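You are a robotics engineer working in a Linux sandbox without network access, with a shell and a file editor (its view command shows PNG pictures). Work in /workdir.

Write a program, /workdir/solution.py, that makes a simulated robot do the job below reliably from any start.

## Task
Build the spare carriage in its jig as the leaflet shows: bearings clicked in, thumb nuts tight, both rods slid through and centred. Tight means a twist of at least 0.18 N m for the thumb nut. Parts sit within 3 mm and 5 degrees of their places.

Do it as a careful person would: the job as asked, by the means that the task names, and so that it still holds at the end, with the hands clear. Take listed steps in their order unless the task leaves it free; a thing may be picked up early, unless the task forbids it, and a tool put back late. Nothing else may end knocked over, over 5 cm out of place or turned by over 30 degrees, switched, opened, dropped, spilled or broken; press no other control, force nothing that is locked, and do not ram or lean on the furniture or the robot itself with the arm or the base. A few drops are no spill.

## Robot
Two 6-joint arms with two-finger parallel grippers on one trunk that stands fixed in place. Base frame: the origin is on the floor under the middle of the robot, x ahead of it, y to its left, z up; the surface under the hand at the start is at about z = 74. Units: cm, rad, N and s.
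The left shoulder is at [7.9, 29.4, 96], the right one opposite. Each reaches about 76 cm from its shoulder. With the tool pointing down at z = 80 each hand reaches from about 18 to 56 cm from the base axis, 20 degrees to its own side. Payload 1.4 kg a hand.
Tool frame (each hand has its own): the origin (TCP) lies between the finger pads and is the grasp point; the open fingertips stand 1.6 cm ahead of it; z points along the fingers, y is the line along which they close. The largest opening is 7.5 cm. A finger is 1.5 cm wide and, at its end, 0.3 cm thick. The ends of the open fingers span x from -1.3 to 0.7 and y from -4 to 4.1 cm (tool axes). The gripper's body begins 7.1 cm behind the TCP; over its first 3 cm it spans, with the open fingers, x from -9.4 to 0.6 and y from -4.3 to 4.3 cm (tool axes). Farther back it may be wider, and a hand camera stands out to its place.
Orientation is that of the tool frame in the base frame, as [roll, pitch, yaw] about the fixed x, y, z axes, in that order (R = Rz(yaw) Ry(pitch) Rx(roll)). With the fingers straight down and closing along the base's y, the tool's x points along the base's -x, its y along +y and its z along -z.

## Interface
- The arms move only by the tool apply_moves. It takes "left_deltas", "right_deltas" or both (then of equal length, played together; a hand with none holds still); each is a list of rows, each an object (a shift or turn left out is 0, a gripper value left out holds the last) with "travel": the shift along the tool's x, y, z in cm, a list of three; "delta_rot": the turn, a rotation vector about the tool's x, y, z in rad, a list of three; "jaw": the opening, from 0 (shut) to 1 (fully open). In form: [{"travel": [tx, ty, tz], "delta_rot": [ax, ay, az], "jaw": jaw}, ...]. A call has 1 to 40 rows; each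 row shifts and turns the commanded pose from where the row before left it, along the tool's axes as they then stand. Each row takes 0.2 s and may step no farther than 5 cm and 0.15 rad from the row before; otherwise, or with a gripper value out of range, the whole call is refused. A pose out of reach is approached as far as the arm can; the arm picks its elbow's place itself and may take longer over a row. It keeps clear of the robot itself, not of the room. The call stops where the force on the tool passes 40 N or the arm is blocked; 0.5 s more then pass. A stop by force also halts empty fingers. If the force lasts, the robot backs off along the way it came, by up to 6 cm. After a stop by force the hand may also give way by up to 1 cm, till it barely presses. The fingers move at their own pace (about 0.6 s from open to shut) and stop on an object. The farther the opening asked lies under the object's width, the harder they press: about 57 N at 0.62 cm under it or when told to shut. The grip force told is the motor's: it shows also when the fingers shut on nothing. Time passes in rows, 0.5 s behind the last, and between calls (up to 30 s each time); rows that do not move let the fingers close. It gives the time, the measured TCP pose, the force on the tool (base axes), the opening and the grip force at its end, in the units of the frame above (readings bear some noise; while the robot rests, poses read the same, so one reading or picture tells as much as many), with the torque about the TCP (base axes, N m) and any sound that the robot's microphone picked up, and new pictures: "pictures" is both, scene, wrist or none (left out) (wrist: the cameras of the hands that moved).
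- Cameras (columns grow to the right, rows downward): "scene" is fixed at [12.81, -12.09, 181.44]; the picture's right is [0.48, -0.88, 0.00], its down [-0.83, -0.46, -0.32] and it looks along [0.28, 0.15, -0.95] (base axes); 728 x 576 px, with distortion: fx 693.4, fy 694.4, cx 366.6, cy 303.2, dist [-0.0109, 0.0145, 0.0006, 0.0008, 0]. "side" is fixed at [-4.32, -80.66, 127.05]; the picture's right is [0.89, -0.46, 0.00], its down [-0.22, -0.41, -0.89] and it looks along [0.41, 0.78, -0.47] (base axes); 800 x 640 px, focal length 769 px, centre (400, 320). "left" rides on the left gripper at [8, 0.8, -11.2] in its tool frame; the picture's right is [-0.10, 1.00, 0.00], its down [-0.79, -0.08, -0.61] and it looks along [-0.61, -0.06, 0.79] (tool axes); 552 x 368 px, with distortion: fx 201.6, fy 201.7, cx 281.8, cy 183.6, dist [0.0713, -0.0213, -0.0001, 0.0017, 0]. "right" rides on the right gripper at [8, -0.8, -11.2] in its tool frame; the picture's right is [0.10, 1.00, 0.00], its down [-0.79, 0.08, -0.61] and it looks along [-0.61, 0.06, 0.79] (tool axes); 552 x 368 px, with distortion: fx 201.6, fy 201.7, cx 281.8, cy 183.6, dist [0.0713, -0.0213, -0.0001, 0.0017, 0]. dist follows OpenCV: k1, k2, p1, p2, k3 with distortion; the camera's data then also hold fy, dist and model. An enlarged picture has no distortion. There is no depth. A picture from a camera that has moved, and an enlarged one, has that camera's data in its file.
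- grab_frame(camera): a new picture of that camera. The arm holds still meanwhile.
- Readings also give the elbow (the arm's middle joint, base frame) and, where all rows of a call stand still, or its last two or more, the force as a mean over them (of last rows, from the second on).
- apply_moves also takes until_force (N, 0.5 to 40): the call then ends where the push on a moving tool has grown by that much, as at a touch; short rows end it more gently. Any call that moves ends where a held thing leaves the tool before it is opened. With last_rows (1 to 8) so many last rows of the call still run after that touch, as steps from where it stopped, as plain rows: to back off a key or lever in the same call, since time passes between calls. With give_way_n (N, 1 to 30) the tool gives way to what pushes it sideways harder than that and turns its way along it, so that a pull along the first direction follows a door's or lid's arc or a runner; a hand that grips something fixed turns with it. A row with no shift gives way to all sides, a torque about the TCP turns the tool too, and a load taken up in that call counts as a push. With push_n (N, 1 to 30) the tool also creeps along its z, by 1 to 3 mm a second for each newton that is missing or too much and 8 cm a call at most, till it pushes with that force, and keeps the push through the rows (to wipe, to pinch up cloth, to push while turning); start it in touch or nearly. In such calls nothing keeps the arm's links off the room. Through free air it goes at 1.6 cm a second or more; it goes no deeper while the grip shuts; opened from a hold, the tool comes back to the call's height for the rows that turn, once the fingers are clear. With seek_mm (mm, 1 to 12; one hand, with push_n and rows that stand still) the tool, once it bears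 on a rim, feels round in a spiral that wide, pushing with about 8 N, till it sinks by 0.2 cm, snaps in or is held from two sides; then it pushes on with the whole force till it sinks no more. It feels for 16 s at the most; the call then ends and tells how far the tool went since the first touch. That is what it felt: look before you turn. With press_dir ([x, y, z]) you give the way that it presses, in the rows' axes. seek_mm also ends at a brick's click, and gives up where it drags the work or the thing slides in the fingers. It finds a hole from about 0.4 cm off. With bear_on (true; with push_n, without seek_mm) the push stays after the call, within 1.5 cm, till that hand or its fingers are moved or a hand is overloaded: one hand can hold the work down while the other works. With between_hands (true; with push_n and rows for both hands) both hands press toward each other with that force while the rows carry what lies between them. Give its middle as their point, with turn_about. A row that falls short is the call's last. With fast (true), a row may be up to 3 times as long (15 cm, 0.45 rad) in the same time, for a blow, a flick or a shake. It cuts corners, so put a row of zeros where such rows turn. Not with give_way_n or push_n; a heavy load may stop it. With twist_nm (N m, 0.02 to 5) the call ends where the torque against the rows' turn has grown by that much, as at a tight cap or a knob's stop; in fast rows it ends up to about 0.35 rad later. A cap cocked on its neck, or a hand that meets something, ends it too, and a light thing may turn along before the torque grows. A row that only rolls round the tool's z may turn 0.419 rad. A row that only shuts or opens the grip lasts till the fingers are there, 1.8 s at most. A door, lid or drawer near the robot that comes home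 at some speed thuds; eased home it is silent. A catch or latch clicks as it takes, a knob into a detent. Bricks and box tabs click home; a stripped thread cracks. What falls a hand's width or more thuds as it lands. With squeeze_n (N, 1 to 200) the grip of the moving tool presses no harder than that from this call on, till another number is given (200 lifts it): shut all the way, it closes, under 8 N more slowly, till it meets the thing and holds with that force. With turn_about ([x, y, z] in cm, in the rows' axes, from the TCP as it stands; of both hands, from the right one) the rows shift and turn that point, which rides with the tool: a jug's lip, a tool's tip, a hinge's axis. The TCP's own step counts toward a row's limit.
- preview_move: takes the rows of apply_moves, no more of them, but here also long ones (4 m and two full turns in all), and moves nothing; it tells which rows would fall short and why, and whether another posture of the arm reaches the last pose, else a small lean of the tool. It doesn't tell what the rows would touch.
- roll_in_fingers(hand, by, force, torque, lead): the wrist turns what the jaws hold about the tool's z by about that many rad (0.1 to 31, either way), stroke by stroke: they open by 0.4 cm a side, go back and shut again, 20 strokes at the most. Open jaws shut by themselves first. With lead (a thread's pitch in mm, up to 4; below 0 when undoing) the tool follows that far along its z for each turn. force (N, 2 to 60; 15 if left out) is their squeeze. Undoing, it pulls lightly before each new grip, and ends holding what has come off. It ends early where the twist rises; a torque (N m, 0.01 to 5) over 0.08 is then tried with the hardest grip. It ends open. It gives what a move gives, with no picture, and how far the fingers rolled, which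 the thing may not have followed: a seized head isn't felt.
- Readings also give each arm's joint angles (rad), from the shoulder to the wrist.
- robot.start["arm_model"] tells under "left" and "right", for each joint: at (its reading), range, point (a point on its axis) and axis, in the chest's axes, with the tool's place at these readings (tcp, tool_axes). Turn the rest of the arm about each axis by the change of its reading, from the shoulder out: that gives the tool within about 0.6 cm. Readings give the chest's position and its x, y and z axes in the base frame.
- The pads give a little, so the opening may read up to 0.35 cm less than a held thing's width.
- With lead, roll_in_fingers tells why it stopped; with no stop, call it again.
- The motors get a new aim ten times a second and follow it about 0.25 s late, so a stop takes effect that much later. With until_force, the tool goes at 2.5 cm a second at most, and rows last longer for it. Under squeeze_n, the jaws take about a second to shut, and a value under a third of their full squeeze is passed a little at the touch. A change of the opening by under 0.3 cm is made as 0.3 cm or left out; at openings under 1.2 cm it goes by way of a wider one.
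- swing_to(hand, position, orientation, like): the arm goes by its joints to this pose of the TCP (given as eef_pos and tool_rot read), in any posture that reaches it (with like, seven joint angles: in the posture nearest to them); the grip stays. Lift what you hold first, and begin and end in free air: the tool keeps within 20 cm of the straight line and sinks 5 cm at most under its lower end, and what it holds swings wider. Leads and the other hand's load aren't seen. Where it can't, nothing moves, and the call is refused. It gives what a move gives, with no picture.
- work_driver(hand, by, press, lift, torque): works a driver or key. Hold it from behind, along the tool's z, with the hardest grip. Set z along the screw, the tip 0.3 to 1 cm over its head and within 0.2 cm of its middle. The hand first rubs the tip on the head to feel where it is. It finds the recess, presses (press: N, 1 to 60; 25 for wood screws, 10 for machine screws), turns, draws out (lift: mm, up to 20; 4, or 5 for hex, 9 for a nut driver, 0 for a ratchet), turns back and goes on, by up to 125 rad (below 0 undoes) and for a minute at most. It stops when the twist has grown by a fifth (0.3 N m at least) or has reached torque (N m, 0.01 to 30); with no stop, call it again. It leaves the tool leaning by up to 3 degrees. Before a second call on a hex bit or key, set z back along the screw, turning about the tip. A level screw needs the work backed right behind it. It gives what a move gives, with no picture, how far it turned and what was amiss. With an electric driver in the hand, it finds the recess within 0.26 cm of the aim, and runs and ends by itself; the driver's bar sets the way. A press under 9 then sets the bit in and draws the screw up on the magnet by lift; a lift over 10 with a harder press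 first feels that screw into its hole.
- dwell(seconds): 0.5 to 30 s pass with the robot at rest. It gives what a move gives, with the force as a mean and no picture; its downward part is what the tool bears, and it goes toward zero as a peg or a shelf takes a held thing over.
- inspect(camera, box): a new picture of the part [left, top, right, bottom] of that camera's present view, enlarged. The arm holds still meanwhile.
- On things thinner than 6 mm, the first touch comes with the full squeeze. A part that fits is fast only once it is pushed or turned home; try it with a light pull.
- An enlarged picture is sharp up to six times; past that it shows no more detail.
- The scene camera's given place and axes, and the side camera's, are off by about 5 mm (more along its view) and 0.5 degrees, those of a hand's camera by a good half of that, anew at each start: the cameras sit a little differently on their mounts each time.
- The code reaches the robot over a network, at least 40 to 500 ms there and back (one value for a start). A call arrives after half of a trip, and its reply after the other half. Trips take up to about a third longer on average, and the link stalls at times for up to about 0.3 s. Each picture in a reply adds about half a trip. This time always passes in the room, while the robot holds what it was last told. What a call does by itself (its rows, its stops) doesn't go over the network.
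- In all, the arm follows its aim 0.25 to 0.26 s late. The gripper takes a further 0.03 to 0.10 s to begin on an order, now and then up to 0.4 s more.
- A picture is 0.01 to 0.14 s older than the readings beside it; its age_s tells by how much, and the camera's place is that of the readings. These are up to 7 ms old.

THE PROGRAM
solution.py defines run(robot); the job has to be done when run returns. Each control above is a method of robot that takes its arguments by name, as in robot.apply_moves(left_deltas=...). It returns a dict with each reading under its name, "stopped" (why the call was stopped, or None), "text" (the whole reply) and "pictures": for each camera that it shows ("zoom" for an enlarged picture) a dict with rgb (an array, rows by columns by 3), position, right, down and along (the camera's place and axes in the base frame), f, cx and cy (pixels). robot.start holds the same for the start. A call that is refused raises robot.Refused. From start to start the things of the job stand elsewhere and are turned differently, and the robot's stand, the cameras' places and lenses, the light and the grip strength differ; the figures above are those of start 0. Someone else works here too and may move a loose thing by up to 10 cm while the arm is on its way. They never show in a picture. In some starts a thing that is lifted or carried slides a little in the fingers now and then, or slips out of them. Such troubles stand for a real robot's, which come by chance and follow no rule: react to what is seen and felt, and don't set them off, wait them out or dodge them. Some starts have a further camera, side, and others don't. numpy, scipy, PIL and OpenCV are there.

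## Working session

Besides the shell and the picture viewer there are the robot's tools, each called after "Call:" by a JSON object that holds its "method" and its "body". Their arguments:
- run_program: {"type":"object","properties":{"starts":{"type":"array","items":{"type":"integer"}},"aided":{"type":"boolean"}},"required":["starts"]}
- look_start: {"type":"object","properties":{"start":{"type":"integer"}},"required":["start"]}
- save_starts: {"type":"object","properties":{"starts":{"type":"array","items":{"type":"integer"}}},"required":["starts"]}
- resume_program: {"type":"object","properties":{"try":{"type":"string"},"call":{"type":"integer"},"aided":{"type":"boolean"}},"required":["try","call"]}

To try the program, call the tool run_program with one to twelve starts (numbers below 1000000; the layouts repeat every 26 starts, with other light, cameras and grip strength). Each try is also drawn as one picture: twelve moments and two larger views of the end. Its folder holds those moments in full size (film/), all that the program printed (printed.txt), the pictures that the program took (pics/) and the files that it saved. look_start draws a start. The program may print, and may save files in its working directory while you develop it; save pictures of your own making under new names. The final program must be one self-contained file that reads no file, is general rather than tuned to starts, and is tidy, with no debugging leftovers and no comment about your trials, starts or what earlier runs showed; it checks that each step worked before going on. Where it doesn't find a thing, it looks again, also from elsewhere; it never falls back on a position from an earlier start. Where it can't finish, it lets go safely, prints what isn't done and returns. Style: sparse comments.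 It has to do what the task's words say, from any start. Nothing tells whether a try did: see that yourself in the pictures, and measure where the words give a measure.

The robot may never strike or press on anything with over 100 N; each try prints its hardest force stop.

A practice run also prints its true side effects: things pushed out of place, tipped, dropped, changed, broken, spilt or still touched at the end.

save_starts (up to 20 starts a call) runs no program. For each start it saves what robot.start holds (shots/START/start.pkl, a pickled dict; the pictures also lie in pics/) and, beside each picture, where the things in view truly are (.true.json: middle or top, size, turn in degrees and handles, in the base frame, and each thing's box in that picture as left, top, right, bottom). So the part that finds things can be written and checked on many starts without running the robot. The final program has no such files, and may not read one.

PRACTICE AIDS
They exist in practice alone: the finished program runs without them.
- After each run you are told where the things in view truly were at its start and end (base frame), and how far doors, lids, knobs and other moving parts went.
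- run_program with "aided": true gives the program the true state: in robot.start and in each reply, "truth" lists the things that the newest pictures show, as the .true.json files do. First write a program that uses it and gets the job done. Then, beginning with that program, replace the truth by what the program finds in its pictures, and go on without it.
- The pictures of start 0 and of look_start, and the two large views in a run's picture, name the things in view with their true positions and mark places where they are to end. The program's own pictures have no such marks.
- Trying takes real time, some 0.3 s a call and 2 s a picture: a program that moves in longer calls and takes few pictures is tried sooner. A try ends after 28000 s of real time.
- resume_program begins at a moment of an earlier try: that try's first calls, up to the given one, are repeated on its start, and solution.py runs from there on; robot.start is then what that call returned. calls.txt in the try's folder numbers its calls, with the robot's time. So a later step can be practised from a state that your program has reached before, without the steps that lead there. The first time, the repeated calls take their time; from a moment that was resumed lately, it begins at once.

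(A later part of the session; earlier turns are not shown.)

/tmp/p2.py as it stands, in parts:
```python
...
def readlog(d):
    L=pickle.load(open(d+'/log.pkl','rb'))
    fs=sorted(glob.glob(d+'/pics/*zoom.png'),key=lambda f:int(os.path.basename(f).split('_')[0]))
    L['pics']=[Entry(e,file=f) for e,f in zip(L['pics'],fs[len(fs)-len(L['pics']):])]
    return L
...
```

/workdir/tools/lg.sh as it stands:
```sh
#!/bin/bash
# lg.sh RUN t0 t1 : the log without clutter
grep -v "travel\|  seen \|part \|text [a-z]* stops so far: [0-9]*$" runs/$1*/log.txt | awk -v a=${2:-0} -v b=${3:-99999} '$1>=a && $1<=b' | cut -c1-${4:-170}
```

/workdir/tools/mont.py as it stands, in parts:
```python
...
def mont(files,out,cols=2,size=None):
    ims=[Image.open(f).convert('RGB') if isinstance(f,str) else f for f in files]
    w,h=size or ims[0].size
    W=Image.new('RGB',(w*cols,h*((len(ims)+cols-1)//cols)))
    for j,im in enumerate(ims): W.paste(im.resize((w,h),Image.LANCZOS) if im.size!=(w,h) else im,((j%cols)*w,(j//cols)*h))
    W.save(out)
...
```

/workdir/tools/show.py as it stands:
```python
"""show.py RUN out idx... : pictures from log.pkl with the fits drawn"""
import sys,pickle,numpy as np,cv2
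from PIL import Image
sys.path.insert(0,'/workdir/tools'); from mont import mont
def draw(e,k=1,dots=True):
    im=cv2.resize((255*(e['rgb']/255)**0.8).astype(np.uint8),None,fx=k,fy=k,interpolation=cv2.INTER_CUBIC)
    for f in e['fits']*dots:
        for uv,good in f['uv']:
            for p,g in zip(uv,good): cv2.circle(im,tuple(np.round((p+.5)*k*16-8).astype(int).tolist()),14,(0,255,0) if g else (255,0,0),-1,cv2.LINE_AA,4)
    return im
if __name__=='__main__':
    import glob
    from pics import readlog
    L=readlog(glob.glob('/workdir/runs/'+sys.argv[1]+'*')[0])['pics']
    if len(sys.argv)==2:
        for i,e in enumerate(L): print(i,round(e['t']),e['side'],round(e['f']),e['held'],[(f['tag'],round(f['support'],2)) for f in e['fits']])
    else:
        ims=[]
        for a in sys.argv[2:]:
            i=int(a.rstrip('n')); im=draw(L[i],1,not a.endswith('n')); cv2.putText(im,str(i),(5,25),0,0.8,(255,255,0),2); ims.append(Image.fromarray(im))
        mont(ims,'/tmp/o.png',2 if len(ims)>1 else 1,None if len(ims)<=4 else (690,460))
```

```bash
cd /workdir && ./tools/lg.sh 030_start9378 1788 2250 120 | grep -v "sight\|refit\|travel\|register\| tip " | cut -c1-110 | awk '!/ fed / || /pop/ || NR%5==0' | head -90; python3 tools/show.py 030_start9378 | awk '$2>=1569 && $2<=1760' | tr '\n' ';'; grep -n "press \|on clip\|seen at bearing\| click " runs/030_start9378/log.txt | head -40 | cut -c1-130
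```

```text
  1797 c945 fed -9.73 to -9.80 spin 0.000 force 0.0 [-0.06 -0.   -0.01] [-0.012, 0.02, -0.032, 0.015, -0.035, 
  1811 c955 line up [-0.    0.02 -0.45] [-0.68 -0.01  0.6 ]
  1817 c959 lined 0.20 [0.   0.03 0.06]
  1820 c960   feel 0 1.04 -0.11 -0.13 lead 0.15 [10.8, -2.7, -3.0]
  1830 c966 fed -9.40 to -9.20 spin 0.000 force 0.0 [-0.03 -0.   -0.04] [0.009, -0.041, -0.002, -0.012, -0.0, 
  1841 c972 fed -7.48 to -7.24 spin 0.000 force 3.0 [ 0.01 -0.    0.1 ] [0.029, -0.041, -0.0, -0.021, -0.053, 
  1852 c978 fed -7.93 to -7.60 spin 0.000 force 0.0 [-0.1  -0.    0.06] [0.014, -0.04, 0.003, -0.026, -0.002, 
  1863 c983 fed -7.32 to -7.07 spin -0.007 force 3.0 [-0.05 -0.    0.11] [0.033, -0.039, 0.004, -0.039, -0.053
  1875 c989 fed -7.62 to -7.60 spin -0.021 force 0.0 [-0.11 -0.    0.06] [0.01, -0.044, 0.006, -0.031, -0.003,
  1886 c994 fed -7.33 to -7.05 spin 0.000 force 5.0 [ 0.01 -0.    0.15] [0.043, 0.027, -0.016, -0.04, -0.085, 
  1897 c1000 fed -7.44 to -7.18 spin 0.007 force 2.0 [-0.03 -0.    0.09] [0.026, 0.028, -0.031, 0.015, -0.064,
  1908 c1005 fed -8.35 to -8.46 spin 0.007 force 0.0 [-0.02 -0.    0.01] [-0.009, 0.022, -0.028, 0.024, -0.026
  1911 c1006    text right heard: pop
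  1917 c1009 fed -13.18 to -13.20 spin 0.000 force 0.0 [ 0.02 -0.    0.04] [-0.009, 0.022, -0.025, 0.017, -0.0
  1924 c1016 line up [ 0.09 -0.02 -0.31] [-0.73 -0.01  0.5 ]
  1931 c1021 lined -0.20 [-0.13 -0.03 -0.13]
  1934 c1022   feel 0 1.05 0.20 -0.03 lead 0.15 [9.6, -2.4, -2.5]
  1939 c1025 fed -11.63 to -11.40 spin -0.007 force 0.0 [ 0.01 -0.    0.06] [0.007, -0.043, 0.013, -0.028, 0.0
  1951 c1032 fed -7.85 to -7.62 spin -0.007 force 1.0 [-0.09 -0.01  0.04] [0.015, -0.033, -0.005, -0.021, -0.0
  1962 c1037 fed -8.03 to -8.01 spin -0.007 force 0.0 [0.02 0.   0.18] [-0.007, -0.036, 0.005, -0.024, -0.027,
  1974 c1044 fed -7.71 to -7.48 spin -0.007 force 2.0 [-0.03 -0.    0.08] [0.025, -0.033, 0.006, -0.04, -0.022
  1985 c1049 fed -8.74 to -8.76 spin 0.000 force 0.0 [-0.06  0.    0.33] [-0.006, -0.001, -0.02, 0.016, -0.022
  1997 c1056 fed -7.99 to -7.75 spin 0.007 force 3.0 [ 0.05 -0.    0.08] [0.035, 0.031, -0.035, 0.037, -0.079,
  2008 c1062 fed -8.27 to -8.30 spin 0.014 force 0.0 [-0.01 -0.   -0.04] [0.01, 0.026, -0.025, 0.03, 0.009, 0.
  2020 c1068 fed -7.81 to -7.51 spin 0.007 force 4.0 [-0.05 -0.    0.07] [0.043, 0.028, -0.022, 0.01, -0.073, 
  2022 c1069    text right heard: pop
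  2030 c1073 CHECKPOINT let go call 1073
  2030 c1073 click right 25.00 56.22
  2044 c1079 press 6  [0.36 0.13 0.81] [3.8, 1.0, 8.4] [-0.    0.06  0.02  0.02 -0.    0.  ]
  2045 c1080 press 14  [0.38 0.16 1.02] [1.4, 1.2, 19.3] [-0.01  0.11  0.05  0.01 -0.    0.  ]
  2047 c1081 press 16  [0.45 0.2  1.28] [-2.0, 1.2, 21.3] [-0.01  0.13  0.05  0.02 -0.    0.  ]
  2048 c1082 press 18  [0.41 0.18 1.34] [-4.7, 0.0, 23.0] [-0.01  0.14  0.05  0.03 -0.    0.  ]
  2050 c1083 press 20  [0.56 0.23 1.5 ] [-2.2, 0.4, 25.6] [-0.01  0.15  0.06  0.02 -0.    0.  ]
  2051 c1084 press 22  [0.55 0.23 1.52] [-3.4, 0.9, 26.3] [-0.01  0.16  0.08  0.02 -0.    0.  ]
  2053 c1085 press 24  [0.6  0.27 1.72] [-4.6, 0.0, 27.3] [-0.01  0.17  0.08  0.03 -0.    0.  ]
  2054 c1086 press 26  [0.63 0.31 1.91] [-2.3, 1.8, 29.7] [-0.01  0.18  0.08  0.03 -0.    0.  ]
  2058 c1088 click right 30.00 58.60
  2070 c1097 press 6  [0.44 0.45 0.79] [2.9, 1.1, 6.5] [-0.    0.05  0.03  0.03 -0.01 -0.  ]
  2072 c1098 press 14  [0.5  0.48 1.  ] [1.7, 1.8, 18.4] [-0.01  0.11  0.06  0.05 -0.01  0.  ]
  2074 c1099 press 16  [0.5  0.49 1.04] [-2.5, 0.9, 19.3] [-0.01  0.13  0.07  0.05 -0.01  0.  ]
  2075 c1100 press 18  [0.61 0.55 1.2 ] [-0.1, 2.9, 23.3] [-0.01  0.14  0.07  0.06 -0.02  0.  ]
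  2077 c1101 press 20  [0.7  0.6  1.36] [-2.3, 2.4, 23.5] [-0.02  0.15  0.07  0.06 -0.02  0.  ]
  2078 c1102 press 22  [0.78 0.65 1.6 ] [-2.3, 2.1, 25.9] [-0.02  0.17  0.07  0.07 -0.02  0.01]
  2080 c1103 press 24  [0.86 0.7  1.89] [-6.5, 0.5, 26.0] [-0.02  0.18  0.08  0.08 -0.02  0.01]
  2084 c1105 click right 25.00 56.22
  2095 c1112 press 6  [0.28 0.11 0.72] [0.4, -0.1, 8.2] [ 0.    0.06  0.03  0.01  0.   -0.  ]
  2097 c1113 press 14  [0.36 0.09 0.95] [-7.2, -3.0, 17.8] [ 0.01  0.11  0.05  0.01  0.   -0.  ]
  2098 c1114 press 16  [0.42 0.09 1.14] [0.2, -1.5, 21.3] [ 0.01  0.13  0.05  0.02  0.   -0.  ]
  2100 c1115 press 18  [0.46 0.08 1.23] [-1.1, -1.8, 23.1] [ 0.01  0.14  0.06  0.01  0.   -0.  ]
  2101 c1116 press 20  [0.5  0.09 1.3 ] [-6.4, -2.9, 25.1] [ 0.01  0.15  0.07  0.01  0.   -0.  ]
  2103 c1117 press 22  [0.51 0.07 1.31] [-6.1, -3.1, 25.9] [ 0.01  0.16  0.08  0.01  0.   -0.  ]
  2105 c1118 press 24  [0.74 0.11 1.53] [-2.5, -2.5, 28.4] [ 0.01  0.17  0.08  0.01 -0.   -0.  ]
  2106 c1119    text right stopped in row 4 (right hand): the arm was blocked (hand on something outside); the
  2111 c1122 click right 30.00 58.60
  2121 c1129 press 6  [0.39 0.34 0.8 ] [-0.1, 0.4, 7.6] [-0.    0.06  0.03  0.03  0.    0.  ]
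  2122 c1130 press 14  [0.48 0.38 1.04] [-4.9, -3.0, 16.7] [ 0.    0.11  0.06  0.06  0.   -0.  ]
  2124 c1131 press 16  [0.51 0.36 1.14] [0.6, -0.5, 21.1] [ 0.    0.13  0.06  0.06  0.   -0.  ]
  2125 c1132 press 18  [0.52 0.35 1.2 ] [-3.6, -3.5, 21.6] [ 0.01  0.14  0.07  0.07  0.01 -0.  ]
  2127 c1133 press 20  [0.66 0.39 1.37] [-1.8, -1.5, 24.0] [ 0.01  0.15  0.07  0.07  0.01 -0.  ]
  2128 c1134 press 22  [0.76 0.42 1.57] [-1.1, -1.0, 26.8] [ 0.01  0.17  0.08  0.08  0.01 -0.  ]
  2130 c1135 press 24  [0.83 0.44 1.75] [-1.2, -0.8, 27.1] [ 0.01  0.18  0.08  0.08  0.01 -0.  ]
  2132 c1136    text right stopped in row 4 (right hand): the arm was blocked (hand on something outside); the
  2136 c1139 shift right [ 0.1   0.58 -0.81] [-0.08  4.12  0.  ]
  2149 c1146 at grip [-0.01  0.01  0.04]
  2151 c1147 shut 0.68
  2157 c1150 fed -0.95 to -0.75 spin -0.007 force 0.0 [0.11 0.   0.1 ] [0.009, -0.034, 0.004, -0.013, 0.013, 0
  2171 c1157   end -1 2.00 0.72 16.10
  2171 c1158   end 1 2.00 1.88 4.90
  2174 c1161   end -1 2.00 0.72 19.47
  2174 c1162   end 1 2.00 2.00 14.54
  2178 c1165   end -1 2.00 0.64 35.55
  2178 c1166   end 1 2.00 2.00 0.91
  2178 c1166 offset 0.64
  2178 c1166 shift right [ 0.1   0.58 -0.81] [ 0.01 -0.64  0.  ]
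  2192 c1172 at grip [0.   0.09 0.06]
  2194 c1173 shut 0.71
  2210 c1181   end -1 2.00 -0.28 10.54
  2210 c1182   end 1 2.00 0.12 1.91
  2213 c1185   end -1 2.00 -0.28 7.91
  2213 c1186   end 1 2.00 2.00 19.44
  2213 c1187   end -1 8.00 -0.36 1.46
  2213 c1188   end 1 8.00 1.92 1.09
  2218 c1191   end -1 2.00 -1.24 5.36
  2218 c1192   end 1 2.00 1.20 4.95
  2218 c1193   end -1 8.00 -1.28 1.70
  2218 c1194   end 1 8.00 1.08 2.34
  2223 c1197   end -1 2.00 -1.00 6.95
  2223 c1198   end 1 2.00 1.24 10.64
  2223 c1198 offset 1.93
  2223 c1198 shift left [ 0.24 -0.57 -0.79] [ 0.04 -1.93  0.  ]
209 1569 right 1214 rod [('held', 0.6), ('reg', 0.87)];210 1569 right 398 rod [('held', 0.6)];211 1569 right 1108 rod [('reg', 0.87)];212 1572 right 1214 rod [('held', 0.61), ('reg', 0.85)];213 1572 right 400 rod [('held', 0.61)];214 1572 right 1109 rod [('reg', 0.85)];215 1582 right 1029 rod [('reg', 0.89)];216 1589 right 893 rod [('reg', 0.87)];217 1594 right 823 rod [('reg', 0.86)];218 1616 right 818 rod [('reg', 0.84)];219 1636 right 818 rod [('reg', 0.87)];220 1656 right 824 rod [('reg', 0.86)];221 1694 right 1214 rod [('held', 0.74), ('reg', 0.85)];222 1694 right 411 rod [('held', 0.74)];223 1694 right 1121 rod [('reg', 0.85)];224 1704 right 1029 rod [('reg', 0.88)];225 1711 right 900 rod [('reg', 0.86)];226 1716 right 824 rod [('reg', 0.83)];227 1734 right 824 rod [('reg', 0.84)];228 1754 right 824 rod [('reg', 0.84)];65:   137 c75 on clip [-0.07 -0.   -0.21]
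67:   141 c78 seen at bearing [0.67 0.62] 167 [ 0.11 -0.01 -0.07  0.37  0.13  0.72]
68:   141 c78 click right 30.00 58.60
71:   151 c85 press 6  [ 0.08 -0.09  0.03] [-0.4, 0.1, 8.2] [-0.01  0.06  0.03  0.03 -0.01  0.  ]
72:   153 c86 press 14  [ 0.19 -0.03  0.23] [-2.8, 0.7, 17.4] [-0.01  0.11  0.06  0.06 -0.01  0.  ]
74:   154 c87 press 16 snap [ 0.2  -0.05  0.33] [-10.8, -2.4, 20.1] [-0.01  0.13  0.07  0.06 -0.01  0.  ]
108:   245 c135 on clip [ 0.04  0.03 -0.09]
110:   249 c138 seen at bearing [0.75 0.75] 153 [-0.06 -0.04  0.1  -0.    0.05 -0.23]
111:   249 c138 click right 25.00 56.22
114:   258 c144 press 6  [ 0.08 -0.01 -0.07] [2.6, 0.1, 10.7] [-0.    0.06  0.03  0.01 -0.   -0.  ]
115:   260 c145 press 14  [0.15 0.02 0.07] [-4.1, -1.6, 16.3] [-0.    0.11  0.06  0.01 -0.    0.  ]
117:   261 c146 press 16 snap [0.18 0.03 0.14] [-7.6, -1.0, 19.4] [-0.01  0.12  0.06  0.01  0.    0.  ]
135:   302 c173 on clip [ 0.03 -0.06 -0.12]
137:   306 c176 seen at bearing [0.78 0.47] 165 [-0.14  0.03  0.06 -0.19  0.34 -0.21]
138:   306 c176 click right 25.00 51.49
141:   318 c185 press 6  [0.37 0.23 0.12] [-1.8, -0.4, 10.8] [-0.    0.06  0.03 -0.    0.    0.  ]
142:   320 c186 press 14  [0.41 0.26 0.22] [-3.2, 0.0, 17.9] [-0.01  0.1   0.05  0.    0.    0.  ]
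144:   322 c187 press 16 snap [0.41 0.28 0.27] [-5.0, -1.0, 21.4] [-0.01  0.11  0.06  0.    0.    0.  ]
162:   368 c217 on clip [ 0.03 -0.07 -0.11]
164:   372 c220 seen at bearing [0.28 0.1 ] 195 [-0.04  0.02 -0.12  4.27 -0.07 -1.28]
165:   372 c220 click right 5.00 48.77
168:   380 c226 press 6  [0.51 0.19 1.2 ] [0.8, -0.7, 6.1] [ 0.    0.04  0.02  0.01 -0.    0.  ]
169:   384 c229 seen at bearing [0.2 0.2] 185 [-0.    0.06  0.18  0.95  0.05  0.17]
208:   466 c273 on clip [ 0.03  0.01 -0.14]
210:   470 c276 seen at bearing [0.79 0.56] 124 [-0.14 -0.07  0.03 -0.23  2.81  0.02]
211:   470 c276 click right 5.00 48.77
214:   482 c284 press 6  [0.07 0.04 0.05] [-0.6, -1.4, 9.4] [0.   0.06 0.03 0.   0.   0.  ]
216:   483 c285 press 14 snap [0.31 0.09 0.39] [7.0, 1.5, 19.3] [0.01 0.11 0.05 0.01 0.   0.  ]
785:  2030 c1073 click right 25.00 56.22
788:  2044 c1079 press 6  [0.36 0.13 0.81] [3.8, 1.0, 8.4] [-0.    0.06  0.02  0.02 -0.    0.  ]
789:  2045 c1080 press 14  [0.38 0.16 1.02] [1.4, 1.2, 19.3] [-0.01  0.11  0.05  0.01 -0.    0.  ]
790:  2047 c1081 press 16  [0.45 0.2  1.28] [-2.0, 1.2, 21.3] [-0.01  0.13  0.05  0.02 -0.    0.  ]
791:  2048 c1082 press 18  [0.41 0.18 1.34] [-4.7, 0.0, 23.0] [-0.01  0.14  0.05  0.03 -0.    0.  ]
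792:  2050 c1083 press 20  [0.56 0.23 1.5 ] [-2.2, 0.4, 25.6] [-0.01  0.15  0.06  0.02 -0.    0.  ]
793:  2051 c1084 press 22  [0.55 0.23 1.52] [-3.4, 0.9, 26.3] [-0.01  0.16  0.08  0.02 -0.    0.  ]
794:  2053 c1085 press 24  [0.6  0.27 1.72] [-4.6, 0.0, 27.3] [-0.01  0.17  0.08  0.03 -0.    0.  ]
795:  2054 c1086 press 26  [0.63 0.31 1.91] [-2.3, 1.8, 29.7] [-0.01  0.18  0.08  0.03 -0.    0.  ]
796:  2058 c1088 click right 30.00 58.60
799:  2070 c1097 press 6  [0.44 0.45 0.79] [2.9, 1.1, 6.5] [-0.    0.05  0.03  0.03 -0.01 -0.  ]
800:  2072 c1098 press 14  [0.5  0.48 1.  ] [1.7, 1.8, 18.4] [-0.01  0.11  0.06  0.05 -0.01  0.  ]
```

```bash
cd /workdir && cat > /tmp/v.py <<'E'
import sys,glob,numpy as np,cv2
sys.path.insert(0,'/workdir/tools'); from mont import mont; from pics import readlog; from show import draw
from PIL import Image
L=readlog(glob.glob('/workdir/runs/030_start9378')[0])['pics']
ims=[]
for i in (212,215,217,218,220,226):
    im=draw(L[i],1,i in(217,)); cv2.putText(im,str(i),(5,25),0,0.7,(255,255,0),2); ims.append(Image.fromarray(im))
mont(ims,'/tmp/o.png',2,None)
E
python3 /tmp/v.py
```

```text
(no output)
```

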